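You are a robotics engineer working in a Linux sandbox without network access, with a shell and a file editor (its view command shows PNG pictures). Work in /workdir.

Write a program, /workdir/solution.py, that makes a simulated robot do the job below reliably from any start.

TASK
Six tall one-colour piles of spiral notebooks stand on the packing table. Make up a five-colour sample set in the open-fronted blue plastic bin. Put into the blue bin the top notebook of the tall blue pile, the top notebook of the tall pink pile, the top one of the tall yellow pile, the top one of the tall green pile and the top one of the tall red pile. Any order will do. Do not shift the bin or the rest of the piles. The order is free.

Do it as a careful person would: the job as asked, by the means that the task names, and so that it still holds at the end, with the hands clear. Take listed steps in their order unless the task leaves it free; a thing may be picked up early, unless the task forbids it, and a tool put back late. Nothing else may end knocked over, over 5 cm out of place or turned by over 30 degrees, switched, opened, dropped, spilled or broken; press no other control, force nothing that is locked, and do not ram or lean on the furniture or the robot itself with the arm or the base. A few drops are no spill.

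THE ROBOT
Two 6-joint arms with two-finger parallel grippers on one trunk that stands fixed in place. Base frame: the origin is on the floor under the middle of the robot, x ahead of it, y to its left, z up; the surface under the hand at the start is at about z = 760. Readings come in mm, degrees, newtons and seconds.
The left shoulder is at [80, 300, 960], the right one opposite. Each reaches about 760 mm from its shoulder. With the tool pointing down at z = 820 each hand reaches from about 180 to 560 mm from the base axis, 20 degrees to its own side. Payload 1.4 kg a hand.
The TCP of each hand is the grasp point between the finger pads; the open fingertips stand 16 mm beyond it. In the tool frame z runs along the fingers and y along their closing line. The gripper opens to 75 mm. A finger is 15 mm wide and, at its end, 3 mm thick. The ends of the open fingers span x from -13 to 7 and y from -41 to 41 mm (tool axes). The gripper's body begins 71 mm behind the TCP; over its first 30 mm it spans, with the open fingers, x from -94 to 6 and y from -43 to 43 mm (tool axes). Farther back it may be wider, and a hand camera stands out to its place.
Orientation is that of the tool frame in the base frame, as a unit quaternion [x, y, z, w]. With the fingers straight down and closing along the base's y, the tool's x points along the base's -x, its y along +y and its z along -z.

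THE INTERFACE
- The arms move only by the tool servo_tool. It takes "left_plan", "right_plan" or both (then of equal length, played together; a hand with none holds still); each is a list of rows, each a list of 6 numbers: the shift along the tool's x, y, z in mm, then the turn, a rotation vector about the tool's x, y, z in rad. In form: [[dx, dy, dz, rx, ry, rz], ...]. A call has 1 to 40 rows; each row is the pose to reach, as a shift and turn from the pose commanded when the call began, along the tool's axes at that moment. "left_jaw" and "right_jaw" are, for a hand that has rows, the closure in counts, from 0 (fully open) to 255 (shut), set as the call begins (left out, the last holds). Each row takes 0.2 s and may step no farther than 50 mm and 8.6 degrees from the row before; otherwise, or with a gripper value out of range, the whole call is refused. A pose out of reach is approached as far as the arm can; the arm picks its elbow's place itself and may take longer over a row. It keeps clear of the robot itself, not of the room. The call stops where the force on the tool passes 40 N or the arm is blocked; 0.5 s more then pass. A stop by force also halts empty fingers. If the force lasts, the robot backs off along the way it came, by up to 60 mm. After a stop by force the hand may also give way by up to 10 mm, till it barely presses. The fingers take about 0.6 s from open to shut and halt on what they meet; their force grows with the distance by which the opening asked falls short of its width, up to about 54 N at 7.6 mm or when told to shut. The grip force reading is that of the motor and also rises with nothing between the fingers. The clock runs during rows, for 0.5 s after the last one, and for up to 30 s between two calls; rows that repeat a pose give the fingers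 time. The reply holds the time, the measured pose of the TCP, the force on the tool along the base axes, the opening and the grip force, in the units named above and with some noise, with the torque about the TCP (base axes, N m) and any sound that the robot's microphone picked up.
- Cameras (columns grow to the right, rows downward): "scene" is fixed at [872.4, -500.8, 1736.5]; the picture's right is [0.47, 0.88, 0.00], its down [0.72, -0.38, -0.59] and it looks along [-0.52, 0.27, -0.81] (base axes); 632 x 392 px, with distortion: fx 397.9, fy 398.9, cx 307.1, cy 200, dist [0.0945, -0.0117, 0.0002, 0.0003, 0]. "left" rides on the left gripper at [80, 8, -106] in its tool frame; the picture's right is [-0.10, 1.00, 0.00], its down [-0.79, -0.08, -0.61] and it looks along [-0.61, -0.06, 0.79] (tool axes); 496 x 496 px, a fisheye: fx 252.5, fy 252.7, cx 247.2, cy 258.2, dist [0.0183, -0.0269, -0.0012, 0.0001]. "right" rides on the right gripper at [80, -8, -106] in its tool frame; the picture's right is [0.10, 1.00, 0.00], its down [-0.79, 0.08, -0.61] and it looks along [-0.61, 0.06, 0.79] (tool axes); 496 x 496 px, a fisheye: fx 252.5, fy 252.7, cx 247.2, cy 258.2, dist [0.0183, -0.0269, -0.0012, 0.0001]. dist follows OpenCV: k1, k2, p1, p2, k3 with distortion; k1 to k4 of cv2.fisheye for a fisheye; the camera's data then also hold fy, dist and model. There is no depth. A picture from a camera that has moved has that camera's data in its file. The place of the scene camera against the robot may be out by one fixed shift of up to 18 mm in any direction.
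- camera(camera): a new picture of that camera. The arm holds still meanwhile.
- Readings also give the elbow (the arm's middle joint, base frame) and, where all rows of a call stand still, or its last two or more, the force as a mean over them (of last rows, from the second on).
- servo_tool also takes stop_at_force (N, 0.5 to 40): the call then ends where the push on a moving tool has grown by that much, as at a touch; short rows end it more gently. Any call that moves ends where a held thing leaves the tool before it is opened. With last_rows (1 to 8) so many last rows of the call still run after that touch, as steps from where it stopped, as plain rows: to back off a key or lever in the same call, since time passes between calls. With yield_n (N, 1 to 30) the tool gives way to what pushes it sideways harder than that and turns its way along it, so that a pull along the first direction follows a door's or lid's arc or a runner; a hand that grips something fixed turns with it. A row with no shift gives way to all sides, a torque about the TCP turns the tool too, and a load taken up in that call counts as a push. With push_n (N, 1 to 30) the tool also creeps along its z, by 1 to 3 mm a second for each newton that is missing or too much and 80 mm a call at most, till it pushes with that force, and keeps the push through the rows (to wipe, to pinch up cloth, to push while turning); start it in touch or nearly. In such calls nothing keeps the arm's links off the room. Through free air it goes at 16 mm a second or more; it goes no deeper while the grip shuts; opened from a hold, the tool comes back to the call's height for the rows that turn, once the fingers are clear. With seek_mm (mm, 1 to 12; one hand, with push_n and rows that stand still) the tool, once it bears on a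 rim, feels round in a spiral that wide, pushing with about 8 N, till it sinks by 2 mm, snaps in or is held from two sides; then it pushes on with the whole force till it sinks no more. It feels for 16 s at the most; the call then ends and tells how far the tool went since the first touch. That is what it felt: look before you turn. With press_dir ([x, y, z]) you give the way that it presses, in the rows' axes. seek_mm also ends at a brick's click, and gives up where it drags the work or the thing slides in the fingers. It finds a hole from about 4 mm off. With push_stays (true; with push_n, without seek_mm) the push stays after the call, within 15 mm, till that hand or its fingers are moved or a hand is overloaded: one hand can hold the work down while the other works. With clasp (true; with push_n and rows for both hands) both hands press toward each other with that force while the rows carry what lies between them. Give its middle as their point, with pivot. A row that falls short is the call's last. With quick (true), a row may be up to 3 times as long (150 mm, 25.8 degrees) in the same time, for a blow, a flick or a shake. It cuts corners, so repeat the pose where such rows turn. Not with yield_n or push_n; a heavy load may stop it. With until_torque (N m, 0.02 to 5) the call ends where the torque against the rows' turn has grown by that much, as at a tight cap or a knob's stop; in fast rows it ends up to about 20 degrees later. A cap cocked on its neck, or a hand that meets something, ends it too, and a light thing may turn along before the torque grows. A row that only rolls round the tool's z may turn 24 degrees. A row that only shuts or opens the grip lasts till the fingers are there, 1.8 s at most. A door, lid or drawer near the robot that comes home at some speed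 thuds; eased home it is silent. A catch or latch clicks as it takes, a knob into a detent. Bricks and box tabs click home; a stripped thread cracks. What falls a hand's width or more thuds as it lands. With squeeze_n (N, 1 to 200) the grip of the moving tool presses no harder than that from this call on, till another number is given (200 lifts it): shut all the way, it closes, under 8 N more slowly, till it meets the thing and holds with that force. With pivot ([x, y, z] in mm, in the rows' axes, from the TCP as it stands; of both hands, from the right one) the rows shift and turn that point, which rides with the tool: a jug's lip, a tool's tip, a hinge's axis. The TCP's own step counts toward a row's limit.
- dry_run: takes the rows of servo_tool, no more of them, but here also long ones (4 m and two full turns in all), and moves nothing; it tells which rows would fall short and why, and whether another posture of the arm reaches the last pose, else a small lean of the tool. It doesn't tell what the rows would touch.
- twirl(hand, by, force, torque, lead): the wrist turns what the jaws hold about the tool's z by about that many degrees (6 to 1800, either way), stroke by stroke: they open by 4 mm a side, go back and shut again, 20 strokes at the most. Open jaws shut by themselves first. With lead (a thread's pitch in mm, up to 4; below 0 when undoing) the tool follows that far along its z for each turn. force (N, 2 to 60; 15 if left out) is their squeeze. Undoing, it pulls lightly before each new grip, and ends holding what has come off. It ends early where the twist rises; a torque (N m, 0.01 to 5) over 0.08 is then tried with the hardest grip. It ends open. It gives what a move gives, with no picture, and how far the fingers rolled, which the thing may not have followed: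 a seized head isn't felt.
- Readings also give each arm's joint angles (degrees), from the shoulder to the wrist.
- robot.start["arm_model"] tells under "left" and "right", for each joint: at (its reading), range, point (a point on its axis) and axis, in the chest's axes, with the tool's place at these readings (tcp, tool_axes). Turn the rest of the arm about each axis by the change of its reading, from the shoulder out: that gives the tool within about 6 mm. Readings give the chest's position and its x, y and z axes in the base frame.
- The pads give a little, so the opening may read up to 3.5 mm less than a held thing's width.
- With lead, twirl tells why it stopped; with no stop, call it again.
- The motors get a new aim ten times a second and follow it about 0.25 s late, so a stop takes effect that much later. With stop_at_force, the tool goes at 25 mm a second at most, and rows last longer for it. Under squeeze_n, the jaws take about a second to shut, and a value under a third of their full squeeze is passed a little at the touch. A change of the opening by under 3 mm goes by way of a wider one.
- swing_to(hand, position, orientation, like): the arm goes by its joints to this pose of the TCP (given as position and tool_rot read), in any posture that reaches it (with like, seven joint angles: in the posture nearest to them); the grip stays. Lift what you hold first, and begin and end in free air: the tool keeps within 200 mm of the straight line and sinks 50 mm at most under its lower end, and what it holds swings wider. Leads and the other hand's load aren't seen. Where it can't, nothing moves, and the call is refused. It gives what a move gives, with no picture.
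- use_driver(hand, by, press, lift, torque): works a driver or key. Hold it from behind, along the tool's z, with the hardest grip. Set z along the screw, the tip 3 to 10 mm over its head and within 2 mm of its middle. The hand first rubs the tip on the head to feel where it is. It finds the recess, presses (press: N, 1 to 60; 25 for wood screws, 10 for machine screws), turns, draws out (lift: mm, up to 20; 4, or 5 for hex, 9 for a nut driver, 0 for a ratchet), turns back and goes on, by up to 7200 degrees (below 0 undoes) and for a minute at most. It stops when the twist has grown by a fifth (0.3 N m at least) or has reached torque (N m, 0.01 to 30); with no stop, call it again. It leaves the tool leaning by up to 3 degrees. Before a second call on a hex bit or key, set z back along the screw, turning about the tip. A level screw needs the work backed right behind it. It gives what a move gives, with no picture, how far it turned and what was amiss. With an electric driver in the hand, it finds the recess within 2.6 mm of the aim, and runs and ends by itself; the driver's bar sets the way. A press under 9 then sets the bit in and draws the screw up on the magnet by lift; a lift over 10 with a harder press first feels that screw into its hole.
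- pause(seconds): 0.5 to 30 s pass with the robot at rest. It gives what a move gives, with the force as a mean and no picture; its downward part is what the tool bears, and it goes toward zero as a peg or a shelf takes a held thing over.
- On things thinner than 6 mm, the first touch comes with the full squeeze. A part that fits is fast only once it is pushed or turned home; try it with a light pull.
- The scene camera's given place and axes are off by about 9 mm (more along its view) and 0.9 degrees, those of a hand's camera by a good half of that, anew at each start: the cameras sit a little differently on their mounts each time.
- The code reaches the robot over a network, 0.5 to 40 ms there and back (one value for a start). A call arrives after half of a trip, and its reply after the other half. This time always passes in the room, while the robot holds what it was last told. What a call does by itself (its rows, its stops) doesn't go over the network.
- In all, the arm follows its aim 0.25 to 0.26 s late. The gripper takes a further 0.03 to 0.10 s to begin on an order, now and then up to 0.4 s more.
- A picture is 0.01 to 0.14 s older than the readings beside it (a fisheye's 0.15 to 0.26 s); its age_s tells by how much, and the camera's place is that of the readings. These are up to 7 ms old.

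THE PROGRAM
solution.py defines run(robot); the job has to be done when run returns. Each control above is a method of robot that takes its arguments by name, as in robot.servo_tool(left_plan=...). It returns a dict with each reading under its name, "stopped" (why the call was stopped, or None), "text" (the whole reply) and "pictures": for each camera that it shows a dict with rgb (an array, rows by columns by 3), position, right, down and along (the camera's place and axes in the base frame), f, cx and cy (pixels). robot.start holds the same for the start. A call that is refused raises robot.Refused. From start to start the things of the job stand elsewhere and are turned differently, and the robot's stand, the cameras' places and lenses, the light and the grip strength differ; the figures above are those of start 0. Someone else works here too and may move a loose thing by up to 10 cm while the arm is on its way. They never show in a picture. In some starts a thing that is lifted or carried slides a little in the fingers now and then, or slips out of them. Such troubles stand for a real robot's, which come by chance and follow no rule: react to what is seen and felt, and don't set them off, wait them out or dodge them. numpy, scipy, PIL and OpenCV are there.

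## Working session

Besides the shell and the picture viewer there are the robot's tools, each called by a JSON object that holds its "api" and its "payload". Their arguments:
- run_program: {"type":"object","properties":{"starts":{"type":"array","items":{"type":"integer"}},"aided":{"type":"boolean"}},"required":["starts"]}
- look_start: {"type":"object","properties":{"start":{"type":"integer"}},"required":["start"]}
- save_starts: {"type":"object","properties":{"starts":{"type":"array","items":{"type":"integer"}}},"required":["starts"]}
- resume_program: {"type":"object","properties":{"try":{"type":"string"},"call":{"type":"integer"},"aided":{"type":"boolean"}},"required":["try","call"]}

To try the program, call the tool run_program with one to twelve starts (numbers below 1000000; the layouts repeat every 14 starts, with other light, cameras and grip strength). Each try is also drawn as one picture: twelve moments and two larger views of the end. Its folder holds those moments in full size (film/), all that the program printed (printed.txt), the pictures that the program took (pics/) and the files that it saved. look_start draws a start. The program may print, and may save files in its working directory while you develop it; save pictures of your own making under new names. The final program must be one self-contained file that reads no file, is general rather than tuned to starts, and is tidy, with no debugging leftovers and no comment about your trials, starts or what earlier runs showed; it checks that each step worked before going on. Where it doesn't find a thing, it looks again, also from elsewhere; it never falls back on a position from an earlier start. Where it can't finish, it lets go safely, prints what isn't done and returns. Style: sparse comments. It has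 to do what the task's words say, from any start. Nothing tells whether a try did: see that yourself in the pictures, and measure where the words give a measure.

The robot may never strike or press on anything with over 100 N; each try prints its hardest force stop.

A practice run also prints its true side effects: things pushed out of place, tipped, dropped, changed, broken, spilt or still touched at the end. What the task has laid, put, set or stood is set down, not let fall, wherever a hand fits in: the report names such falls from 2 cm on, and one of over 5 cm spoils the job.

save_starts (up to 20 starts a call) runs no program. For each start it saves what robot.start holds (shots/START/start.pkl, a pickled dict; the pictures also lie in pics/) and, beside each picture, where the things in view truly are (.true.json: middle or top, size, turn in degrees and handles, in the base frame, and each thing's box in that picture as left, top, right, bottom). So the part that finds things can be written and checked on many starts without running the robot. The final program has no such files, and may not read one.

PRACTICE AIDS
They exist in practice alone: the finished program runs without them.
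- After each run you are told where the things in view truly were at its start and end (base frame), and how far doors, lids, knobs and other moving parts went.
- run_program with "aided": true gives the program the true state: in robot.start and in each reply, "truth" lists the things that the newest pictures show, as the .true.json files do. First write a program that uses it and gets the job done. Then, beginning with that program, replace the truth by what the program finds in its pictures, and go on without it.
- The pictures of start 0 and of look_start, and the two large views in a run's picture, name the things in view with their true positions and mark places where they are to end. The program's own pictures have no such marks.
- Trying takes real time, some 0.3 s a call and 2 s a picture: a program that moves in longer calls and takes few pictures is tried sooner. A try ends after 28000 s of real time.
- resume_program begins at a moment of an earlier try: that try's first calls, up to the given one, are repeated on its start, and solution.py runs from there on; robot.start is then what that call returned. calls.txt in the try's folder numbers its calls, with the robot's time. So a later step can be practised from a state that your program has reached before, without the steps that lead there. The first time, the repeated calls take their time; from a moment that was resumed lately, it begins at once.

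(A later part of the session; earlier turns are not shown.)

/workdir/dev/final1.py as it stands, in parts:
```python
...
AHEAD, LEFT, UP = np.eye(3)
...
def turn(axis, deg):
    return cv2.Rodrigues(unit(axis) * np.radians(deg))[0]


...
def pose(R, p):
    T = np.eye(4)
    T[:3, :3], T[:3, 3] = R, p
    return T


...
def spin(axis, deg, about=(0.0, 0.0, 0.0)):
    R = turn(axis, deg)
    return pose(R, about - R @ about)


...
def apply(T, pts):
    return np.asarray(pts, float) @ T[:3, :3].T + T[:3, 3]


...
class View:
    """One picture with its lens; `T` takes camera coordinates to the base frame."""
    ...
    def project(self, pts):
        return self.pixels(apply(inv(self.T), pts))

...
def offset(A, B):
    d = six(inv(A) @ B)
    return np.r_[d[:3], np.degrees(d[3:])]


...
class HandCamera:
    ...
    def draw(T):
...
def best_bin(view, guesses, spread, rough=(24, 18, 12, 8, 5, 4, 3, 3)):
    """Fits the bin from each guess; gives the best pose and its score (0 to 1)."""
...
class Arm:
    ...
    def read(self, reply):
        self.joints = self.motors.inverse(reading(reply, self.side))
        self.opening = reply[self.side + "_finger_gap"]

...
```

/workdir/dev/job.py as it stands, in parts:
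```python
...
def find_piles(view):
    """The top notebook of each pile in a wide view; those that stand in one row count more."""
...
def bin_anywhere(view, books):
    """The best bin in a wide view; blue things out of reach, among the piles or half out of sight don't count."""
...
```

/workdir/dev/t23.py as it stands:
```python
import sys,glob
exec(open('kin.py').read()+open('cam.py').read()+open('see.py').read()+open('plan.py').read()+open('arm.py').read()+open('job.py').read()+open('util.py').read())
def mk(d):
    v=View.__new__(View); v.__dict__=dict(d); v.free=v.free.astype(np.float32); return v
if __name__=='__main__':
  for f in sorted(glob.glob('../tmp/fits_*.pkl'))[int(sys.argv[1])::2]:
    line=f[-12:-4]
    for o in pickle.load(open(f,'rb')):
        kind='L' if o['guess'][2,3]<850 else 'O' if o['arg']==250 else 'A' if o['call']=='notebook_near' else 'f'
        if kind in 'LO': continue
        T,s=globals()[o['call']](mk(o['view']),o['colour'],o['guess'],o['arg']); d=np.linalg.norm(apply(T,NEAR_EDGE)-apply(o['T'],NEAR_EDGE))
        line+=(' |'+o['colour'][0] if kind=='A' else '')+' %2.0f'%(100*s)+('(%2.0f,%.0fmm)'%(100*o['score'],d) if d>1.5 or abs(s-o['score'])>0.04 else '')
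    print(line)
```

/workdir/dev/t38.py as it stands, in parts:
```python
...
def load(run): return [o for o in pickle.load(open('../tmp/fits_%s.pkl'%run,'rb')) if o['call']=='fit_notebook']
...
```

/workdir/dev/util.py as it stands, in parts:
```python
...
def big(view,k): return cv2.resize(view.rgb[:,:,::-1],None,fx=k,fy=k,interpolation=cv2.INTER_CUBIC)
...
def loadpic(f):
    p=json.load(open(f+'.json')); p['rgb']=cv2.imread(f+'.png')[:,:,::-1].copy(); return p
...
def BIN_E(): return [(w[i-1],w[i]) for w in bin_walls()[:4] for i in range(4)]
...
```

{"api": "run_program", "payload": {"starts": [147,155,148,145], "aided": true}}

```text
start 147: the program ran to its end; ended at 247 s after 152 calls; force stops 0; side effects: none; picture: runs/021_start147/film.png
truly, at the start (base frame, mm): spiral notebook middle [715.0, -25.0, 906.0], turned 90.0 degrees; parts bin middle [457.0, 362.0, 822.0], turned 100.0 degrees; spiral notebook middle [720.0, 78.0, 906.0], turned 90.0 degrees; spiral notebook middle [715.0, 192.0, 896.0], turned 90.0 degrees; spiral notebook middle [719.0, 422.0, 924.0], turned 90.0 degrees; spiral notebook middle [714.0, 312.0, 916.0], turned 90.0 degrees; far ear of the mailer box flap middle [572.0, -249.0, 826.0], turned to 0.0 degrees (shut 95.0, open 0.0); mailer box flap middle [681.0, -245.0, 826.0], turned to 0.1 degrees (shut 100.0, open 0.0); exercise book middle [688.0, -357.0, 832.0], turned -70.0 degrees; wrapped exercise book pack middle [696.0, -332.0, 854.0], turned -68.0 degrees; notebook cover middle [714.0, 317.0, 919.0], turned to -0.0 degrees (shut 0.0, open 185.0); mailer box lid middle [696.0, -401.0, 826.0], turned to -0.0 degrees (shut 0.0, open 170.0); mailer box middle [696.0, -398.0, 792.0],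 turned 95.0 degrees; notebook cover middle [715.0, 196.0, 900.0], turned to -0.0 degrees (shut 0.0, open 185.0); notebook cover middle [732.0, 323.0, 900.0], turned to -0.0 degrees (shut 0.0, open 185.0); spiral notebook middle [732.0, 328.0, 896.0], turned -90.0 degrees
truly, at the end (base frame, mm): spiral notebook middle [499.0, 379.0, 769.0], turned 93.0 degrees; parts bin middle [457.0, 362.0, 822.0], turned 100.0 degrees; spiral notebook middle [497.0, 393.0, 810.0], turned 96.0 degrees; spiral notebook middle [499.0, 390.0, 799.0], turned 101.0 degrees; notebook cover middle [497.0, 398.0, 813.0], turned to -0.0 degrees (shut 0.0, open 185.0); notebook cover middle [498.0, 396.0, 803.0], turned to -0.0 degrees (shut 0.0, open 185.0); notebook cover middle [500.0, 401.0, 792.0], turned to -0.0 degrees (shut 0.0, open 185.0); far ear of the mailer box flap middle [572.0, -249.0, 826.0], turned to 0.0 degrees (shut 95.0, open 0.0); exercise book middle [688.0, -357.0, 832.0], turned -70.0 degrees; notebook cover middle [744.0, 423.0, 918.0], turned to -0.0 degrees (shut 0.0, open 185.0); spiral notebook middle [743.0, 419.0, 913.0], turned 86.0 degrees; mailer box lid middle [696.0, -401.0, 826.0], turned to -0.0 degrees (shut 0.0, open 170.0); notebook cover middle [744.0, 431.0, 909.0], turned to -0.0 degrees (shut 0.0, open 185.0); wrapped exercise book pack middle [696.0, -332.0, 854.0], turned -68.0 degrees; spiral notebook middle [744.0, 435.0, 905.0], turned -94.0 degrees; stiff spiral notebook middle [743.0, 419.0, 896.0], turned 88.0 degrees
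truly, parts that move: far ear of the mailer box flap turns from 95 (shut) to 0 (open) degrees: 0 at the start, 0 to 0 on the way, 0 at the end; mailer box flap turns from 100 (shut) to 0 (open) degrees: 0.1 at the start, 0.1 to 0.1 on the way, 0.1 at the end; notebook cover turns from 0 (shut) to 185 (open) degrees: -0 at the start, -0 to -0 on the way, -0 at the end; mailer box lid turns from 0 (shut) to 170 (open) degrees: -0 at the start, -0 to -0 on the way, -0 at the end; notebook cover turns from 0 (shut) to 185 (open) degrees: -0 at the start, -0 to -0 on the way, -0 at the end; notebook cover turns from 0 (shut) to 185 (open) degrees: -0 at the start, -0 to -0 on the way, -0 at the end; notebook cover turns from 0 (shut) to 185 (open) degrees: -0 at the start, -0 to -0 on the way, -0 at the end; notebook cover turns from 0 (shut) to 185 (open) degrees: -0 at the start, -0 to -0 on the way, -0 at the end
blue: the bin was not where it had seemed to be
All five notebooks lie in the bin.

start 155: the program ran to its end; ended at 323 s after 164 calls; force stops 0; side effects: none; picture: runs/021_start155/film.png
truly, at the start (base frame, mm): spiral notebook middle [715.0, -175.0, 906.0], turned 90.0 degrees; parts bin middle [321.0, -118.0, 822.0], turned 180.0 degrees; spiral notebook middle [720.0, -72.0, 906.0], turned 90.0 degrees; spiral notebook middle [715.0, 42.0, 896.0], turned 90.0 degrees; spiral notebook middle [719.0, 272.0, 924.0], turned 90.0 degrees; spiral notebook middle [714.0, 162.0, 916.0], turned 90.0 degrees; far ear of the mailer box flap middle [572.0, -399.0, 826.0], turned to 0.0 degrees (shut 95.0, open 0.0); mailer box flap middle [681.0, -395.0, 826.0], turned to 0.1 degrees (shut 100.0, open 0.0); notebook cover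 middle [719.0, 276.0, 928.0], turned to -0.0 degrees (shut 0.0, open 185.0); notebook cover middle [714.0, 167.0, 919.0], turned to -0.0 degrees (shut 0.0, open 185.0); notebook cover middle [715.0, -170.0, 910.0], turned to -0.0 degrees (shut 0.0, open 185.0); stiff spiral notebook middle [744.0, 286.0, 870.0], turned -92.0 degrees; stiff spiral notebook middle [743.0, 270.0, 896.0], turned 88.0 degrees; spiral notebook middle [744.0, 286.0, 905.0], turned -94.0 degrees; notebook cover middle [744.0, 281.0, 909.0], turned to -0.0 degrees (shut 0.0, open 185.0); spiral notebook middle [743.0, 269.0, 913.0], turned 86.0 degrees
truly, at the end (base frame, mm): spiral notebook middle [303.0, -74.0, 769.0], turned 175.0 degrees; parts bin middle [321.0, -118.0, 822.0], turned 179.0 degrees; spiral notebook middle [304.0, -80.0, 780.0], turned -8.0 degrees; spiral notebook middle [308.0, -168.0, 806.0], turned -1.0 degrees; spiral notebook middle [315.0, -167.0, 796.0], turned -1.0 degrees; spiral notebook middle [314.0, -163.0, 786.0], turned 10.0 degrees; far ear of the mailer box flap middle [572.0, -399.0, 826.0], turned to 0.0 degrees (shut 95.0, open 0.0); notebook cover middle [313.0, -169.0, 809.0], turned to -0.0 degrees (shut 0.0, open 185.0); binding coil middle [689.0, 558.0, 886.0], turned -176.0 degrees; notebook cover middle [320.0, -168.0, 799.0], turned to -0.0 degrees (shut 0.0, open 185.0); binding coil middle [704.0, 559.0, 886.0], turned -176.0 degrees; notebook cover middle [319.0, -163.0, 790.0], turned to -0.0 degrees (shut 0.0, open 185.0); wrapped exercise book pack middle [696.0, -482.0, 854.0], turned -68.0 degrees; exercise book middle [688.0, -507.0, 832.0], turned -70.0 degrees; mailer box flap middle [681.0, -395.0, 826.0], turned to 0.1 degrees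 (shut 100.0, open 0.0); ream of copy paper middle [699.0, 567.0, 842.0], turned 93.0 degrees
truly, parts that move: far ear of the mailer box flap turns from 95 (shut) to 0 (open) degrees: 0 at the start, 0 to 0 on the way, 0 at the end; mailer box flap turns from 100 (shut) to 0 (open) degrees: 0.1 at the start, 0.1 to 0.1 on the way, 0.1 at the end; notebook cover turns from 0 (shut) to 185 (open) degrees: -0 at the start, -0 to -0 on the way, -0 at the end; notebook cover turns from 0 (shut) to 185 (open) degrees: -0 at the start, -0 to -0 on the way, -0 at the end; notebook cover turns from 0 (shut) to 185 (open) degrees: -0 at the start, -0 to -0 on the way, -0 at the end; notebook cover turns from 0 (shut) to 185 (open) degrees: -0 at the start, -0 to -0 on the way, -0 at the end; notebook cover turns from 0 (shut) to 185 (open) degrees: -0 at the start, -0 to -0 on the way, -0 at the end; notebook cover turns from 0 (shut) to 185 (open) degrees: -0 at the start, -0 to -0 on the way, -0 at the end
yellow: its pile is nowhere to be seen
All five notebooks lie in the bin.

start 148: the program ran to its end; ended at 355 s after 162 calls; force stops 0; side effects: none; picture: runs/021_start148/film.png
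truly, at the start (base frame, mm): spiral notebook middle [715.0, -75.0, 906.0], turned 90.0 degrees; parts bin middle [390.0, 99.0, 822.0], turned -45.0 degrees; spiral notebook middle [720.0, 28.0, 906.0], turned 90.0 degrees; spiral notebook middle [715.0, 142.0, 896.0], turned 90.0 degrees; spiral notebook middle [719.0, 372.0, 924.0], turned 90.0 degrees; spiral notebook middle [714.0, 262.0, 916.0], turned 90.0 degrees; far ear of the mailer box flap middle [572.0, -299.0, 826.0], turned to 0.0 degrees (shut 95.0, open 0.0); mailer box flap middle [681.0, -295.0, 826.0], turned to 0.1 degrees (shut 100.0, open 0.0); wrapped exercise book pack middle [696.0, -382.0, 854.0], turned -68.0 degrees; exercise book middle [688.0, -407.0, 832.0], turned -70.0 degrees; notebook cover middle [714.0, 267.0, 919.0], turned to -0.0 degrees (shut 0.0, open 185.0); notebook cover middle [719.0, 376.0, 928.0], turned to -0.0 degrees (shut 0.0, open 185.0); spiral notebook middle [732.0, 278.0, 896.0], turned -90.0 degrees; stiff spiral notebook middle [733.0, 277.0, 878.0], turned -88.0 degrees; stiff spiral notebook middle [735.0, 261.0, 887.0], turned 91.0 degrees; notebook cover middle [735.0, 267.0, 909.0], turned to -0.0 degrees (shut 0.0, open 185.0)
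truly, at the end (base frame, mm): parts bin middle [390.0, 99.0, 822.0], turned -45.0 degrees; spiral notebook middle [405.0, 148.0, 779.0], turned 131.0 degrees; spiral notebook middle [715.0, 142.0, 896.0], turned 90.0 degrees; spiral notebook middle [407.0, 146.0, 798.0], turned 130.0 degrees; far ear of the mailer box flap middle [572.0, -299.0, 826.0], turned to 0.0 degrees (shut 95.0, open 0.0); notebook cover middle [404.0, 150.0, 802.0], turned to -0.0 degrees (shut 0.0, open 185.0); notebook cover middle [402.0, 152.0, 783.0], turned to -0.0 degrees (shut 0.0, open 185.0); wrapped exercise book pack middle [696.0, -382.0, 854.0], turned -68.0 degrees; exercise book middle [688.0, -407.0, 832.0], turned -70.0 degrees; mailer box lid middle [696.0, -451.0, 826.0], turned to -0.0 degrees (shut 0.0, open 170.0); notebook cover middle [744.0, 373.0, 918.0], turned to -0.0 degrees (shut 0.0, open 185.0); spiral notebook middle [744.0, 385.0, 905.0], turned -94.0 degrees; spiral notebook middle [743.0, 369.0, 913.0], turned 86.0 degrees; binding coil middle [689.0, 658.0, 886.0], turned -176.0 degrees; stiff spiral notebook middle [743.0, 369.0, 896.0], turned 88.0 degrees; stiff spiral notebook middle [746.0, 385.0, 888.0], turned -94.0 degrees
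truly, parts that move: far ear of the mailer box flap turns from 95 (shut) to 0 (open) degrees: 0 at the start, 0 to 0 on the way, 0 at the end; mailer box flap turns from 100 (shut) to 0 (open) degrees: 0.1 at the start, 0.1 to 0.1 on the way, 0.1 at the end; notebook cover turns from 0 (shut) to 185 (open) degrees: -0 at the start, -0 to -0 on the way, -0 at the end; notebook cover turns from 0 (shut) to 185 (open) degrees: -0 at the start, -0 to -0 on the way, -0 at the end; notebook cover turns from 0 (shut) to 185 (open) degrees: -0 at the start, -0 to -0 on the way, -0 at the end; mailer box lid turns from 0 (shut) to 170 (open) degrees: -0 at the start, -0 to -0 on the way, -0 at the end; notebook cover turns from 0 (shut) to 185 (open) degrees: -0 at the start, -0 to -0 on the way, -0 at the end; near ear of the mailer box flap turns from 95 (shut) to 0 (open) degrees: 0 at the start, 0 to 0 on the way, 0 at the end
yellow: its pile is nowhere to be seen
yellow: its pile is nowhere to be seen
yellow: lost sight of the notebook
Not seen in the bin: yellow

start 145: the program ran to its end; ended at 230 s after 153 calls; force stops 0; side effects: none; picture: runs/021_start145/film.png
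truly, at the start (base frame, mm): spiral notebook middle [765.0, -25.0, 906.0], turned 90.0 degrees; parts bin middle [434.0, 160.0, 822.0], turned -89.0 degrees; spiral notebook middle [770.0, 78.0, 906.0], turned 90.0 degrees; spiral notebook middle [765.0, 192.0, 896.0], turned 90.0 degrees; spiral notebook middle [769.0, 422.0, 924.0], turned 90.0 degrees; spiral notebook middle [764.0, 312.0, 916.0], turned 90.0 degrees; far ear of the mailer box flap middle [622.0, -249.0, 826.0], turned to 0.0 degrees (shut 95.0, open 0.0); mailer box flap middle [731.0, -245.0, 826.0], turned to 0.1 degrees (shut 100.0, open 0.0); exercise book middle [738.0, -357.0, 832.0], turned -70.0 degrees; wrapped exercise book pack middle [746.0, -332.0, 854.0], turned -68.0 degrees; mailer box lid middle [746.0, -401.0, 826.0], turned to -0.0 degrees (shut 0.0, open 170.0); notebook cover middle [764.0, 317.0, 919.0], turned to -0.0 degrees (shut 0.0, open 185.0); mailer box middle [746.0, -398.0, 792.0], turned 95.0 degrees; notebook cover middle [765.0, 196.0, 900.0], turned to -0.0 degrees (shut 0.0, open 185.0); spiral notebook middle [782.0, 328.0, 896.0], turned -90.0 degrees; stiff spiral notebook middle [783.0, 327.0, 878.0], turned -88.0 degrees
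truly, at the end (base frame, mm): parts bin middle [434.0, 160.0, 822.0], turned -89.0 degrees; spiral notebook middle [477.0, 173.0, 789.0], turned 84.0 degrees; spiral notebook middle [479.0, 178.0, 808.0], turned 90.0 degrees; spiral notebook middle [468.0, 185.0, 798.0], turned 87.0 degrees; notebook cover middle [469.0, 191.0, 801.0], turned to -0.0 degrees (shut 0.0, open 185.0); notebook cover middle [479.0, 183.0, 812.0], turned to -0.0 degrees (shut 0.0, open 185.0); far ear of the mailer box flap middle [622.0, -249.0, 826.0], turned to 0.0 degrees (shut 95.0, open 0.0)
truly, parts that move: far ear of the mailer box flap turns from 95 (shut) to 0 (open) degrees: 0 at the start, 0 to 0 on the way, 0 at the end; mailer box flap turns from 100 (shut) to 0 (open) degrees: 0.1 at the start, 0.1 to 0.1 on the way, 0.1 at the end; mailer box lid turns from 0 (shut) to 170 (open) degrees: -0 at the start, -0 to -0 on the way, -0 at the end; notebook cover turns from 0 (shut) to 185 (open) degrees: -0 at the start, -0 to -0 on the way, -0 at the end; notebook cover turns from 0 (shut) to 185 (open) degrees: -0 at the start, -0 to -0 on the way, -0 at the end; notebook cover turns from 0 (shut) to 185 (open) degrees: -0 at the start, -0 to -0 on the way, -0 at the end; notebook cover turns from 0 (shut) to 185 (open) degrees: -0 at the start, -0 to -0 on the way, -0 at the end; notebook cover turns from 0 (shut) to 185 (open) degrees: -0 at the start, -0 to -0 on the way, -0 at the end
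All five notebooks lie in the bin.
```

```bash
cd /workdir/runs; cut -c1-220 021_start147/notes.txt | head -120
```

```text
  true bin ([457.0, 362.0, 822.0], 100.0)
survey 0.66 ['blue', 'pink', 'yellow', 'green', 'red']
choose left (1, 15, 0) 5.52
bin 0.79 [-8.9 26.6  6.5  2.6 -6.5  1.8]
   bias [-0.8  1.  -0.4  0.8  2.4 -0.5] [ 0.   0.  -0.5  0.5 -4.8  0. ]
choose left (1, 15, 0) 5.52
above blue left (1, 15, 0) 0.74 [-37.3 -15.1   5.7  -2.5  -4.   -0.5]
   bias [ 0.7  1.5 -1.1  1.9  3.3  0.5] [-29.3  -0.3   0.8  -1.2  -3.2  -0.2] [708.2 -40.8 912.8]
sight 0.86 [-4.4  2.3  2.  -1.2  1.8 -1. ]
before [ 1.5 -0.3  2.2  0.2 -0.   0.3]
sight 0.84 [ 2.7  3.7  0.5 -0.1  0.   0.1]
edge [ 1.9 -0.9  2.7  0.4  0.1  0.4]
sight 0.82 [ 0.8 -0.8 -1.3 -0.1 -0.2  0.1]
under [ 0.8 -0.9 -1.4] [ 2.   0.2  1.8 -0.2 -0.1 -0.3]
gap 7.80
  true away [662.0, -19.0, 978.0] 16 [954.0, 1001.0] [-15.   -4.   73.9]
(1, 0, 58, 1) 3
bin 0.75 [ 0.   9.8  2.   0.7  0.  -0.6]
   bias [ 0.7  1.4 -0.9  1.7  3.6  0.3] [ 0.   0.   1.   0.3  0.1 -0. ]
(1, 0, 58, 1) 3
bin 0.45 [13.5  2.9 -9.3 -0.5 -0.1 -1.1]
anywhere 0.34
find_bin 0.71
SETBACK blue the bin was not where it had seemed to be
(-1, 0, 66, 1) 5
bin 0.95 [ 14.5 -15.6   3.8   0.4  -0.   -3. ]
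   bias [ 0.6  2.1 -1.3  1.2  3.4 -0.1] [ 0.   0.   1.8  0.4  0.2 -0. ]
(-1, 0, 66, 1) 5
bin 0.88 [ 2.8 -3.  -2.1  0.1  0.  -0. ]
   bias [ 0.4  2.1 -1.4  1.3  3.3 -0.2] [ 0.   0.  -0.3  0.4  0.2 -0. ]
deepest [ 2.6  0.5 -2.1] 764.00
  true down [527.0, 381.0, 823.0] 67 [763.0, 883.0] [-23.1  -2.9  61.6]
laid [-0.4  0.4 -0.8 -0.3 -0.1  0.1]
bin 0.84 [-2.4  2.3  0.9  0.2  0.3  0. ]
   bias [ 0.4  2.1 -1.3  1.3  3.2 -0.2] [ 0.   0.   0.7  0.2  0.2 -0. ]
area 80.48
choose left (1, 25, 0) 3.40
above pink left (1, 25, 0) 0.82 [ 5.1 -8.5 -1.8 -3.4 -1.4 -1.4]
   bias [ 0.6  2.  -1.2  1.4  3.3  0.2] [ 5.3 -6.  -1.9 -3.  -1.3 -1.5] [718.4  58.2 910.1]
sight 0.84 [-3.4  7.4  0.6  0.1 -0.2  0.3]
before [ 2.1  1.3  0.3 -0.2  0.4  0.1]
sight 0.82 [-0.1  0.7  0.9  0.  -0.1  0. ]
edge [ 1.6 -0.5  1.6 -0.3  0.1 -0.2]
sight 0.82 [-0.5  0.6 -0.9  0.3 -0.2  0.3]
under [-0.5  0.4 -1.1] [ 0.7  1.9  1.9 -0.4  0.2 -0.1]
gap 7.60
  true away [673.0, 89.0, 983.0] 26 [951.0, 1016.0] [-10.1  -1.4  72.7]
(-1, 0, 74, 1) 8
bin 0.94 [-1.  -3.8  1.4  0.4  0.1  0.6]
   bias [ 0.5  2.1 -1.3  1.4  3.3  0.2] [ 0.   0.   1.1  0.3  0.1 -0. ]
(-1, 0, 74, 1) 8
bin 0.92 [ 4.5 -0.4 -5.9  0.1  0.2 -0.7]
   bias [ 0.5  1.9 -1.2  1.6  3.2  0.1] [ 0.   0.  -4.   0.4  0.2 -0. ]
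deepest [ 0.4 -0.6  1.9] 774.00
  true down [531.0, 386.0, 836.0] 76 [774.0, 899.0] [-19.7  -2.2  62.6]
laid [ 0.3  3.6 -0.3 -0.5  0.1  0. ]
bin 0.82 [-1.7  3.  -2.   0.2 -0.1 -0.1]
   bias [ 0.5  1.8 -1.1  1.6  3.2  0.1] [ 0.   0.  -1.6  0.1 -0.1  0. ]
area 87.04
choose left (1, 25, 0) 2.77
above yellow left (1, 25, 0) 0.77 [-5.8 -2.5 -8.3  0.1 -2.8 -0.7]
   bias [ 0.6  1.8 -1.2  1.6  3.2  0.1] [-5.5 -1.8 -8.2  0.1 -2.8 -0.7] [715.5 176.3 903.8]
sight 0.84 [-5.4  4.4  0.1  0.2  0.8 -0.4]
before [ 0.6 -0.4  0.7  0.   0.2 -0.1]
sight 0.78 [ 0.5  1.6 -0.2  0.  -0.4  0.3]
edge [ 1.6 -0.7  1.1 -0.3  0.4  0.1]
sight 0.75 [-0.2  0.8 -0.9  0.3 -0.3  0.5]
under [-0.2  0.3 -1.2] [ 0.6  0.9  0.7 -0.   0.   0.2]
gap 7.60
  true away [671.0, 198.0, 974.0] 26 [938.0, 1009.0] [-10.7  -6.4  76.7]
(-1, 0, 74, 1) 9
bin 0.84 [-1.1 -2.5  0.3  0.1 -0.1  0.7]
   bias [ 0.6  1.8 -1.2  1.6  3.2  0.2] [ 0.   0.   0.3  0.1 -0.1  0. ]
(-1, 0, 74, 1) 9
bin 0.88 [ 2.6 -0.9 -3.8  0.1  0.1 -0.5]
   bias [ 0.5  1.7 -1.1  1.7  3.2  0.1] [ 0.   0.  -3.1  0.2 -0.   0. ]
deepest [1.4 1.  8.1] 784.00
  true down [534.0, 389.0, 849.0] 75 [786.0, 913.0] [-19.5  -0.7  66.9]
laid [ 0.5  3.7 -2.7 -0.7  0.1  0.2]
bin 0.82 [-1.5  2.8 -1.9  0.2 -0.2 -0.1]
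   bias [ 0.5  1.7 -1.1  1.7  3.1  0.1] [ 0.   0.  -1.6  0.2 -0.2  0. ]
area 86.24
choose left (1, 25, 0) 6.82
above green left (1, 25, 0) 0.76 [ 8.8 12.3 15.4 -3.9 -3.3 -0.6]
   bias [ 0.4  1.7 -1.1  1.8  3.1  0.2] [ 8.5 11.3 14.7 -3.8 -3.2 -0.7] [714.  300.2 926.7]
sight 0.80 [-3.   3.6 -1.9 -0.4  0.9  0. ]
before [ 0.8  0.7  1.9 -0.2  0.2  0.1]
sight 0.78 [-0.9  0.5 -0.1  0.1 -0.1  0.3]
edge [ 1.7 -0.1  0.7 -0.1  0.3 -0. ]
sight 0.77 [-1.  -0.3 -1.2 -0.1  0.6 -0.6]
under [-1.1  0.3 -0.6] [ 0.7 -0.3  1.5  0.1  0.   0. ]
gap 7.60
  true away [665.0, 319.0, 998.0] 25 [963.0, 1032.0] [-17.   -6.2  70.5]
(-1, 0, 74, 1) 10
bin 0.86 [ 1.2 -3.2  0.9  0.  -0.3  0.7]
   bias [ 0.4  1.7 -1.1  1.8  3.1  0.2] [ 0.   0.   0.8  0.  -0.3  0. ]
(-1, 0, 74, 1) 10
bin 0.87 [ 1.   0.2 -3.7  0.1  0.1 -0.6]
   bias [ 0.4  1.6 -1.   1.8  3.1  0.2] [ 0.   0.  -2.6  0.1 -0.1  0. ]
deepest [2.1 0.3 3.6] 794.00
  true down [533.0, 388.0, 858.0] 75 [796.0, 921.0] [-19.1  -0.9  63.9]
laid [-0.2  2.9 -0.2 -0.6 -0.2  0.2]
bin 0.80 [-1.4  3.7 -0.9  0.2 -0.1 -0.1]
   bias [ 0.4  1.6 -1.   1.8  3.1  0.2] [ 0.   0.  -0.8  0.2 -0.1  0. ]
area 90.72
choose left (1, 25, 0) 5.52
above red left (1, 25, 0) 0.80 [ 1.1  8.  23.1 -0.9 -2.4 -1. ]
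   bias [ 0.3  1.7 -1.1  1.9  3.   0.1] [ 1.3  7.3 22.4 -1.  -2.3 -1. ] [720.3 415.  934.4]
sight 0.83 [-5.2  0.7 -0.6  0.4  0.5 -0.1]
before [ 0.7 -1.5  1.2  0.5 -0.1 -0.1]
sight 0.83 [ 1.2 -3.8 -1.1 -0.1 -0.2 -0. ]
edge [ 1.1  0.8  1.4 -0.4  0.   0. ]
sight 0.82 [-0.8 -0.1 -1.2 -0.1  0.4 -0.4]
under [-0.9  0.3 -0.9] [ 1.3  1.5  1.8 -0.4  0.   0.3]
gap 7.60
  true away [673.0, 420.0, 1011.0] 24 [980.0, 1043.0] [-19.8  -6.6  71.7]
(-1, 0, 74, 1) 10
bin 0.86 [-0.2 -0.9  0.6  0.1 -0.2  0.5]
   bias [ 0.3  1.7 -1.1  1.9  3.   0.1] [ 0.   0.   0.5  0.1 -0.2  0. ]
(-1, 0, 74, 1) 10
```

```bash
cd /workdir/dev; cat replay.py; grep -n "note(\|held(" job.py arm.py | cut -c1-220
```

```text
import pickle,glob,sys,os
def replay(run, hook=None, src=None):
    d=glob.glob('/workdir/runs/%s*'%run)[0]; L=pickle.load(open(d+'/log.pkl','rb'))
    code=open(src or d+'/solution.py').read(); G={}
    os.chdir('/workdir/tmp'); exec(code,G); G['note']=lambda *a:None
    class R:
        start=L[0][1]; Refused=RuntimeError; i=0
        def nxt(s,k):
            s.i+=1
            if s.i>=len(L) or L[s.i][0]!=k: raise EOFError(s.i)
            return L[s.i][1]
        def servo_tool(s,**k): return s.nxt('move')
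        def camera(s,**k): return s.nxt('look')
    r=R()
    if hook: hook(G,r)
    try: G['_run'](G['Spy'](r))
    except Exception as e: print('end',repr(e))
    os.chdir('/workdir/dev'); return G,L
if __name__=='__main__':
  for run in sys.argv[1:]:
    obs=[]
    def hook(G,r):
        last={}
        look=G['Arm'].look
        def l2(s):
            v=look(s); v.tool=s.now.copy(); v.side=s.side; v.i=r.i; return v
        G['Arm'].look=l2
        for name in ('fit_notebook','fit_bin'):
            def wrap(f,name):
                def g(view,c,guess,*a):
                    T,sc=f(view,c,guess,*a)
                    if hasattr(view,'tool'): obs.append(dict(i=view.i,side=view.side,tool=view.tool,what=c if name=='fit_notebook' else 'bin',guess=guess,T=T,score=sc,mount=G['inv'](view.tool)@view.T,free=view.free>0.5))
                    return T,sc
                return g
            G[name]=wrap(G[name],name)
    replay(run,hook); pickle.dump(obs,open('/workdir/tmp/obs_%s.pkl'%run,'wb')); print(run,len(obs))
job.py:83:        note("SETBACK", what, setback)
job.py:133:        note("survey", score, list(self.books))
job.py:140:            note("find_bin", score)
job.py:149:            note("find_pile", list(found))
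job.py:158:        note("bin", score, offset(guess, T) if T is not None else None)
job.py:161:            note("anywhere", score)
job.py:170:        note("   bias", arm.kin.bias, offset(self.bin, T))
job.py:192:        note("choose", best[0].side, best[1], least)
job.py:214:            note("above", colour, arm.side, grasp, score, offset(guess, book))
job.py:222:            note("   bias", arm.kin.bias, offset(guess, book), book[:3, 3])
job.py:237:            note("other", other, score, T[:3, 3])
job.py:245:            note("WEAK", score, offset(book, seen))
job.py:247:        note("sight", score, offset(book, seen))
job.py:258:        note("again", ahead, above)
job.py:271:                note(stage, offset(getattr(poses, stage), arm.now))
job.py:284:            note("under", pushed, offset(poses.under, arm.now))
job.py:293:        note("gap", arm.opening)
job.py:310:            held(arm, "away")
job.py:327:        note(lean, len(poses.lay))
job.py:352:        note("deepest", (arm.now - poses.down)[:3, 3], poses.lying[2, 3] + 750)
job.py:353:        held(arm, "down")
job.py:361:            note("laid", offset(poses.lay[-1], arm.now))
job.py:369:                note("area", area_in_bin(view, colour, bin_))
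```

```bash
cd /workdir/dev; cat > t70.py <<'E'
__name__='x'; exec(open('t23.py').read())
import re
ims=[]
for run,tb in (('020_start147',(457,362,100)),('020_start155',(321,-118,180)),('020_start145',(434,160,-89)),('021_start147',(457,362,100))):
    f=sorted(glob.glob(f'../runs/{run}/pics/*_scene.png'))[1]
    v=View(loadpic(f[:-4])); books=find_piles(v)
    T,s=bin_anywhere(v,books)
    Tt=pose(turn(UP,tb[2]+90),[tb[0],tb[1],760])
    print(run,f[-13:],list(books),s,offset(Tt,T))
    for flip in (0,180):
        T2,s2=best_bin(v,[Tt@spin(UP,flip)],[60,60,10,1,1,40]); print('  flip',flip,s2,offset(Tt,T2))
    im=big(v,5); draw(im,v,T,BIN_E(),(0,0,255),5)
    c=(v.project(apply(Tt,[0,0,60]))*5).astype(int); ims.append(im[c[1]-200:c[1]+200,c[0]-280:c[0]+280])
cv2.imwrite('../tmp/a.png',np.vstack([np.hstack(ims[:2]),np.hstack(ims[2:])]))
E
python3 t70.py
```

```text
020_start147 006_scene.png ['blue', 'pink', 'yellow', 'green', 'red'] 0.6631061385901041 [ -3.9  21.4   1.4  -5.9  -0.9 179.7]
  flip 0 0.6410713258425803 [-18.8  23.3 -11.4  -0.8   2.3   1.5]
  flip 180 0.6568177191205644 [  -4.4   21.4    1.9    5.4    1.  -179.9]
020_start155 007_scene.png ['blue', 'pink', 'yellow', 'green', 'red'] 0.9488104085577824 [-7.8 -2.4  5.8 -0.1  1.4 -0.1]
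  flip 0 0.948327770811025 [-7.7 -2.6  6.  -0.3  1.4 -0.1]
  flip 180 0.8005849711907248 [  -7.    -2.5    6.4   -0.4   -1.1 -179.5]
020_start145 007_scene.png ['blue', 'pink', 'yellow', 'green', 'red'] 0.9487693671184849 [-1.7 11.6  7.3  1.3  0.4  0.3]
  flip 0 0.9472995453728347 [-1.8 11.6  7.3  1.2  0.4  0.3]
  flip 180 0.906065488388159 [ -1.3  14.2   5.   -0.4  -2.  179.8]
021_start147 006_scene.png ['blue', 'pink', 'yellow', 'green', 'red'] 0.6626954309056534 [  -4.5   21.4    2.4    5.3    1.1 -179.8]
  flip 0 0.6519607112372318 [-18.9  23.9 -13.3  -0.8   2.4   1.6]
  flip 180 0.6585036885564275 [  -4.7   21.4    2.3    5.1    1.  -179.7]
```

View /workdir/tmp/a.png

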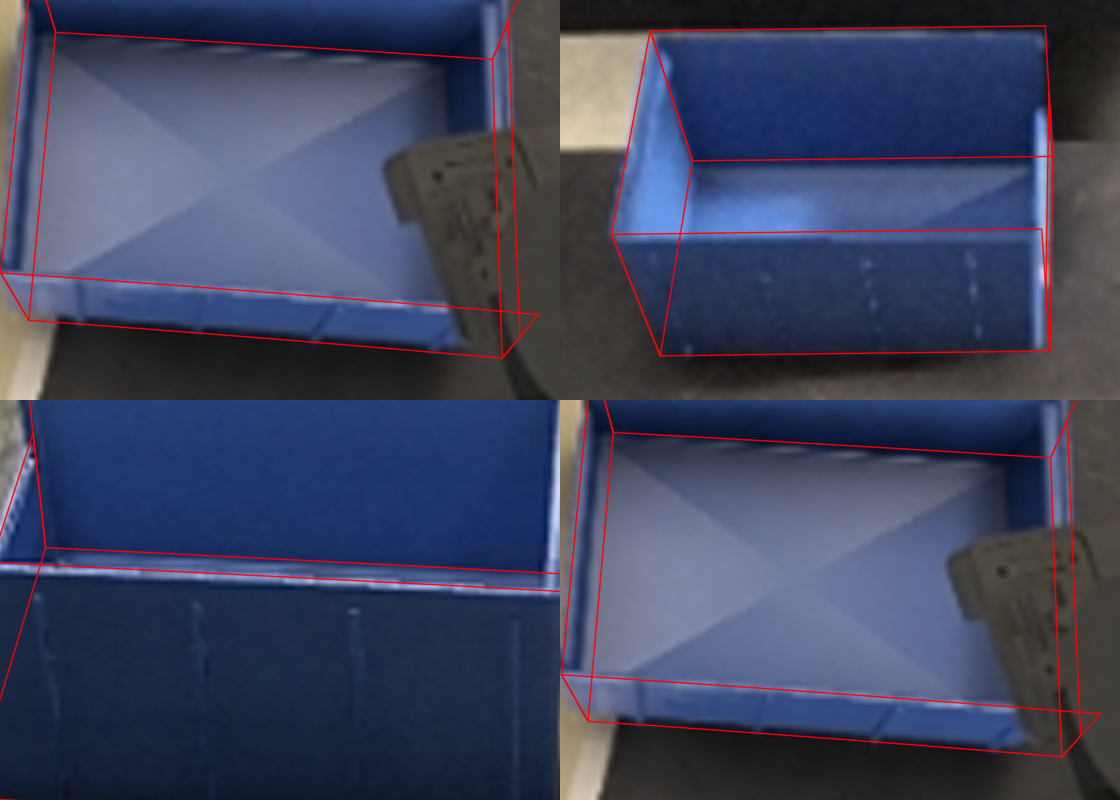

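```bash
cd /workdir/runs/020_start155; python3 - <<'E'
import cv2,numpy as np,glob,json
fs=['010','029','031','041','080','086','090','092','101']
ims=[cv2.resize(cv2.imread(f'pics/{f}_right.png'),None,fx=0.85,fy=0.85,interpolation=cv2.INTER_AREA) for f in fs]
for f,i in zip(fs,ims): cv2.putText(i,f,(5,15),0,0.5,(0,255,0))
cv2.imwrite('/workdir/tmp/a.png',np.vstack([np.hstack(ims[i:i+3]) for i in (0,3,6)]))
for f in fs: j=json.load(open(f'pics/{f}_right.json')); print(f,j['position'],j['along'])
E
```

```text
010 [213.5, -138.9, 1140.0] [0.6239, 0.3714, -0.6877]
029 [216.0, -151.0, 1126.6] [0.6094, 0.3509, -0.711]
031 [213.5, -136.7, 1021.3] [0.5854, 0.3785, -0.7169]
041 [223.6, -146.8, 1130.5] [0.5723, 0.3847, -0.7243]
080 [212.7, -148.1, 1132.4] [0.6127, 0.3598, -0.7037]
086 [216.0, -103.2, 1045.9] [0.5998, 0.2919, -0.745]
090 [159.1, -141.6, 1134.5] [0.6472, 0.2466, -0.7214]
092 [129.2, -230.5, 1111.1] [0.6542, 0.4101, -0.6354]
101 [127.4, -238.0, 1121.7] [0.5682, 0.4302, -0.7015]
```

View /workdir/tmp/a.png

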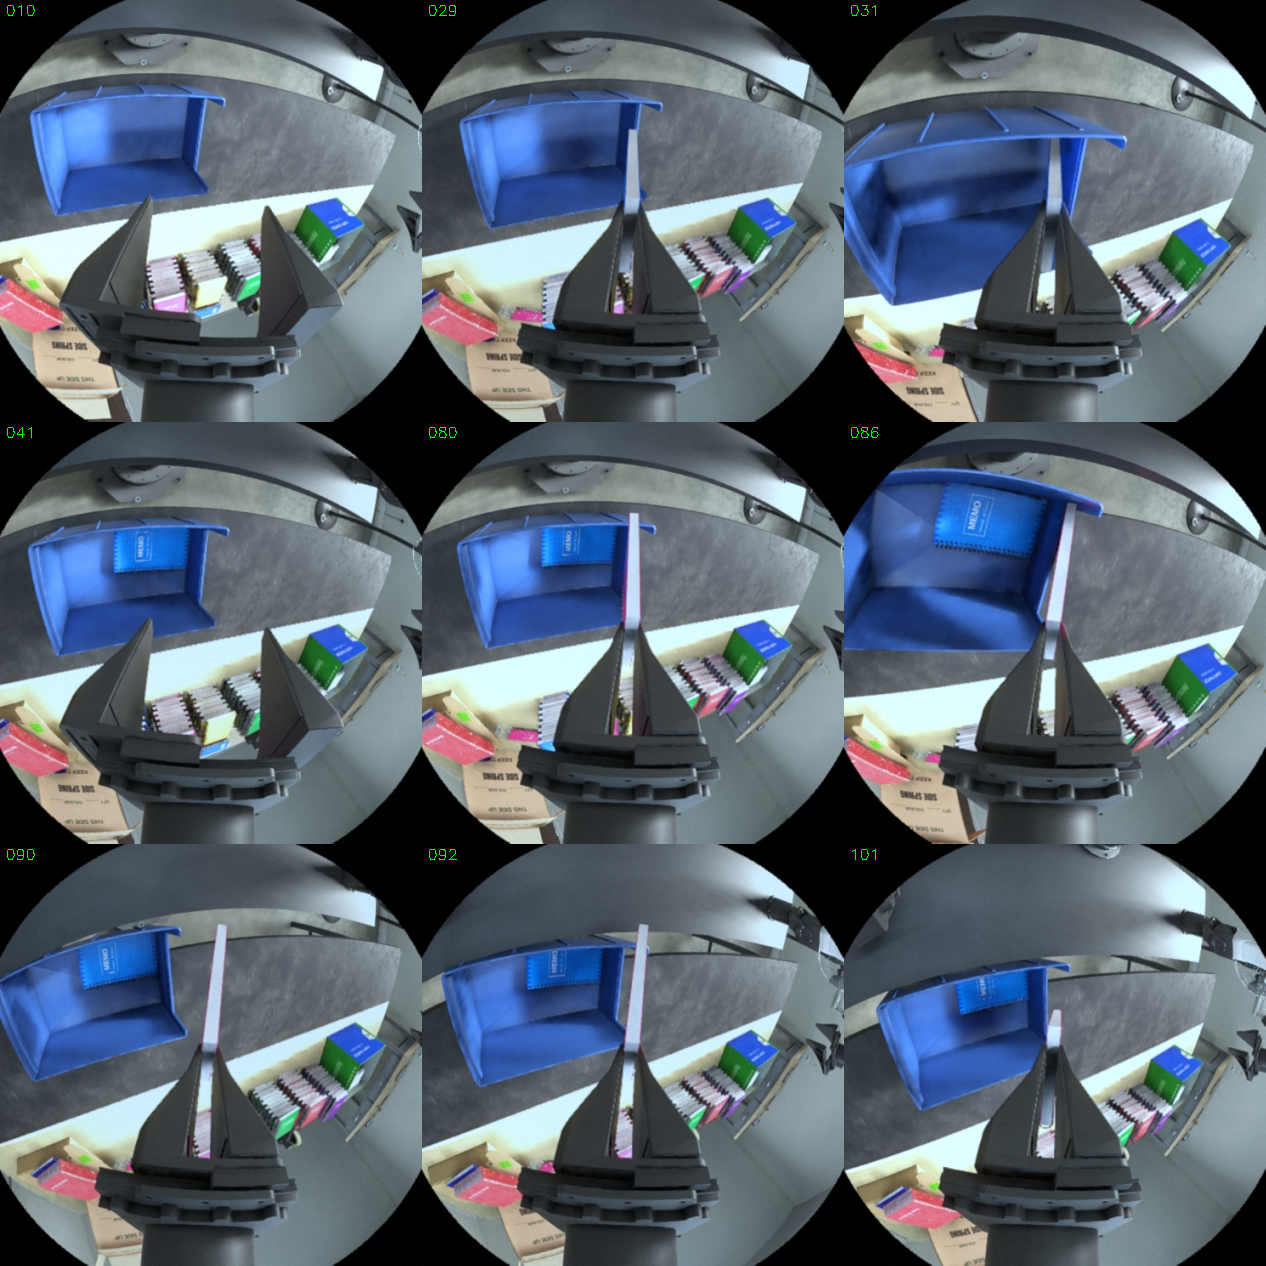

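```bash
cd /workdir/runs; cut -c1-200 021_start155/notes.txt | grep -v "^sight\|^before\|^edge\|^under\|^gap\|true away" | head -90
```

```text
  true bin ([321.0, -118.0, 822.0], 180.0)
survey 0.95 ['blue', 'pink', 'yellow', 'green', 'red']
choose right (1, 25, 0) 3.77
bin 0.75 [  9.3 -11.8   3.8  -2.5   1.4  -1.1]
   bias [ 0.9  0.5  0.  -1.4  1.2 -0.6] [ 0.   0.   0.5 -0.9  0.8  0. ]
choose right (1, 25, 0) 3.77
above blue right (1, 25, 0) 0.81 [ 13.5  -7.6 -13.   -0.2   0.3  -0.3]
   bias [ 1.5 -0.3  0.6 -1.8  1.5 -0.3] [11.3 -1.4 -8.1  0.1 -0.2 -0.1] [ 721.3 -169.4  903.9]
(-1, 0, 66, 1) 5
bin 0.80 [ 0.  -2.4  1.6 -0.4  0.2  0.3]
   bias [ 1.6 -0.2  0.7 -2.1  1.7 -0.3] [ 0.   0.   0.8 -0.3  0.1  0. ]
(-1, 0, 66, 1) 5
bin 0.76 [-3.   1.1  0.5 -0.9  0.1 -0.2]
   bias [ 1.7 -0.3  0.9 -2.3  1.8 -0.3] [ 0.   0.   0.9 -0.9  0.1  0. ]
deepest [ 0.1  0.7 -5.6] 764.00
  true bin ([321.0, -118.0, 822.0], 179.0)
  true down [306.0, -50.0, 823.0] 66 [763.0, 883.0] [-21.6   2.2  61.5]
laid [-0.9 -0.2  0.7  0.3 -0.3 -0. ]
bin 0.75 [ 2.1 -1.4  3.  -0.3  0.2 -0.1]
   bias [ 1.7 -0.2  1.  -2.5  1.9 -0.3] [ 0.   0.   2.2 -0.2  0.2  0. ]
area 115.68
choose right (-1, 25, 0) 7.40
above pink right (-1, 25, 0) 0.80 [-30.7   1.   -8.3   0.7   0.5  -9.7]
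   bias [ 1.7 -0.3  1.  -2.6  1.8 -0.5] [-30.4   1.   -7.3   0.6   0.3  -9.6] [723.4 -58.7 904.7]
(-1, 0, 74, -1) 8
bin 0.82 [ 1.1  1.9  1.3 -0.1  0.2  0.2]
   bias [ 1.8 -0.3  1.1 -2.6  1.9 -0.5] [ 0.   0.   1.1 -0.1  0.2  0. ]
(-1, 0, 74, -1) 8
bin 0.76 [-3.6 -0.3 -0.7 -0.1  0.5 -0.5]
   bias [ 1.8 -0.3  1.1 -2.6  2.  -0.5] [ 0.   0.   0.4 -0.1  0.5  0. ]
deepest [ 0.5 -0.5 -3.3] 766.00
  true down [311.0, -43.0, 837.0] 108 [775.0, 899.0] [-17.    1.7  62.4]
laid [-0.3 -1.1  0.2  0.5 -0.2  0. ]
bin 0.69 [ 2.5  0.   2.2 -0.   0.2  0.2]
   bias [ 1.8 -0.2  1.1 -2.7  2.  -0.5] [ 0.   0.   1.9 -0.   0.1  0. ]
area 53.76
choose right (1, 20, 0) 3.96
above yellow right (1, 20, 0) 0.00 [0. 0. 0. 0. 0. 0.]
find_pile ['blue', 'pink', 'yellow', 'green', 'red']
find_pile ['blue', 'pink', 'yellow']
find_pile ['pink']
find_pile ['green']
find_pile []
find_pile []
find_pile []
SETBACK yellow its pile is nowhere to be seen
choose left (-1, 25, 0) 7.90
bin 0.83 [14.3  4.2 15.3  2.1 -3.2 -0.7]
   bias [ 0.3  1.   0.8  1.1 -0.4 -0.2] [ 0.   0.  -0.1  0.4 -0.8  0. ]
choose left (-1, 25, 0) 6.40
above green left (-1, 25, 0) 0.80 [23.   8.3 -1.2 -4.6  0.   2. ]
   bias [-0.3  0.5  1.3  1.3 -0.5  0.9] [18.6  3.4 -2.3 -3.5  0.3  0.9] [702.3 167.2 909.7]
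(1, 8, 58, 1) 2
bin 0.83 [-2.1 -4.1 -1.7  0.5 -0.3 -1.6]
   bias [-0.2  0.6  1.1  1.5 -0.5  0.6] [ 0.   0.  -0.9  0.3 -0.3  0. ]
(1, 8, 58, 1) 2
bin 0.81 [ 1.4 -1.9 -0.4 -0.   0.1 -0.2]
   bias [-0.1  0.5  1.   1.6 -0.6  0.5] [ 0.   0.  -0.9  0.2 -0.2  0. ]
deepest [ 1.2 -2.4  0.1] 764.00
  true down [319.0, -172.0, 820.0] 57 [763.0, 877.0] [-23.4  -3.3  66.1]
laid [ 1.  -0.2 -0.5  0.2 -0.2 -0.3]
bin 0.78 [-2.5  3.5  0.2  0.2  0.1  0.4]
   bias [-0.2  0.5  1.1  1.6 -0.5  0.5] [ 0.   0.   0.1  0.2  0.  -0. ]
area 78.24
choose left (-1, 25, 0) 5.02
above red left (-1, 25, 0) 0.83 [ 2.4 -6.4  4.6 -0.9  1.2  1. ]
   bias [-0.   0.5  1.2  1.6 -0.3  0.8] [ 1.8 -5.1  4.2 -0.7  1.2  0.9] [706.7 277.1 916.2]
(1, 0, 66, 1) 6
bin 0.79 [-0.1 -2.   0.2  0.1 -0.4 -0.6]
   bias [-0.   0.5  1.1  1.6 -0.4  0.7] [ 0.   0.   0.2  0.1 -0.4  0. ]
(1, 0, 66, 1) 6
bin 0.67 [ 1.4  0.4  1.   0.3 -0.3  0.1]
   bias [-0.   0.6  1.   1.7 -0.4  0.7] [ 0.   0.   0.9  0.4 -0.6  0. ]
deepest [ 1.  -6.6  5.1] 774.00
  true down [312.0, -188.0, 839.0] 64 [778.0, 899.0] [-26.6  -1.8  68.3]
  true down [316.0, -163.0, 786.0] 13 [763.0, 808.0] [-29.1  44.6 104.1]
laid [ 0.7 -1.5 -1.9  0.1 -0.4 -0.2]
bin 0.80 [-2.2  2.2  0.1  0.1 -0.3  0.2]
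   bias [-0.1  0.6  0.9  1.8 -0.4  0.7] [ 0.   0.   0.1  0.1 -0.3  0. ]
area 81.60
choose left (-1, 25, 0) 4.23
above yellow left (-1, 25, 0) 0.84 [-33.2   5.  -20.5   2.    0.1   0.9]
   bias [-0.2  0.7  0.8  1.6 -0.6  0.3] [-32.5   3.6 -19.4   1.6  -0.1   1.1] [704.2  45.7 892.6]
(1, 0, 66, 1) 8
bin 0.77 [ 1.6 -1.8 -0.4  0.1 -0.3 -0.2]
   bias [-0.1  0.7  0.8  1.6 -0.6  0.3] [ 0.   0.  -0.4  0.1 -0.3  0. ]
(1, 0, 66, 1) 8
bin 0.68 [ 2.1  0.5  1.4  0.4 -0.3  0.3]
   bias [-0.1  0.8  0.7  1.7 -0.6  0.3] [ 0.   0.   0.9  0.5 -0.6  0. ]
deepest [  1.6 -11.2  -1.3] 784.00
```

```bash
cd /workdir/runs/020_start155; python3 - <<'E'
import cv2,numpy as np,glob,json
fs=['044','062','065','069','072','020']
ims=[cv2.resize(cv2.imread(f'pics/{f}_right.png'),None,fx=0.85,fy=0.85,interpolation=cv2.INTER_AREA) for f in fs]
for f,i in zip(fs,ims): cv2.putText(i,f,(5,15),0,0.5,(0,255,0))
cv2.imwrite('/workdir/tmp/a.png',np.vstack([np.hstack(ims[i:i+3]) for i in (0,3)]))
for f in fs: j=json.load(open(f'pics/{f}_right.json')); print(f,j['position'],j['along'])
E
```

```text
044 [589.5, -197.5, 1066.3] [0.5656, 0.7151, -0.4109]
062 [517.2, 11.9, 1049.0] [0.7326, -0.6016, -0.3184]
065 [549.2, 27.3, 957.4] [0.7296, -0.6156, -0.2978]
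069 [564.2, 25.9, 963.8] [0.7345, -0.6045, -0.3084]
072 [586.8, 22.7, 962.5] [0.7283, -0.6099, -0.3124]
020 [560.0, -78.1, 962.7] [0.7312, -0.6106, -0.3044]
```

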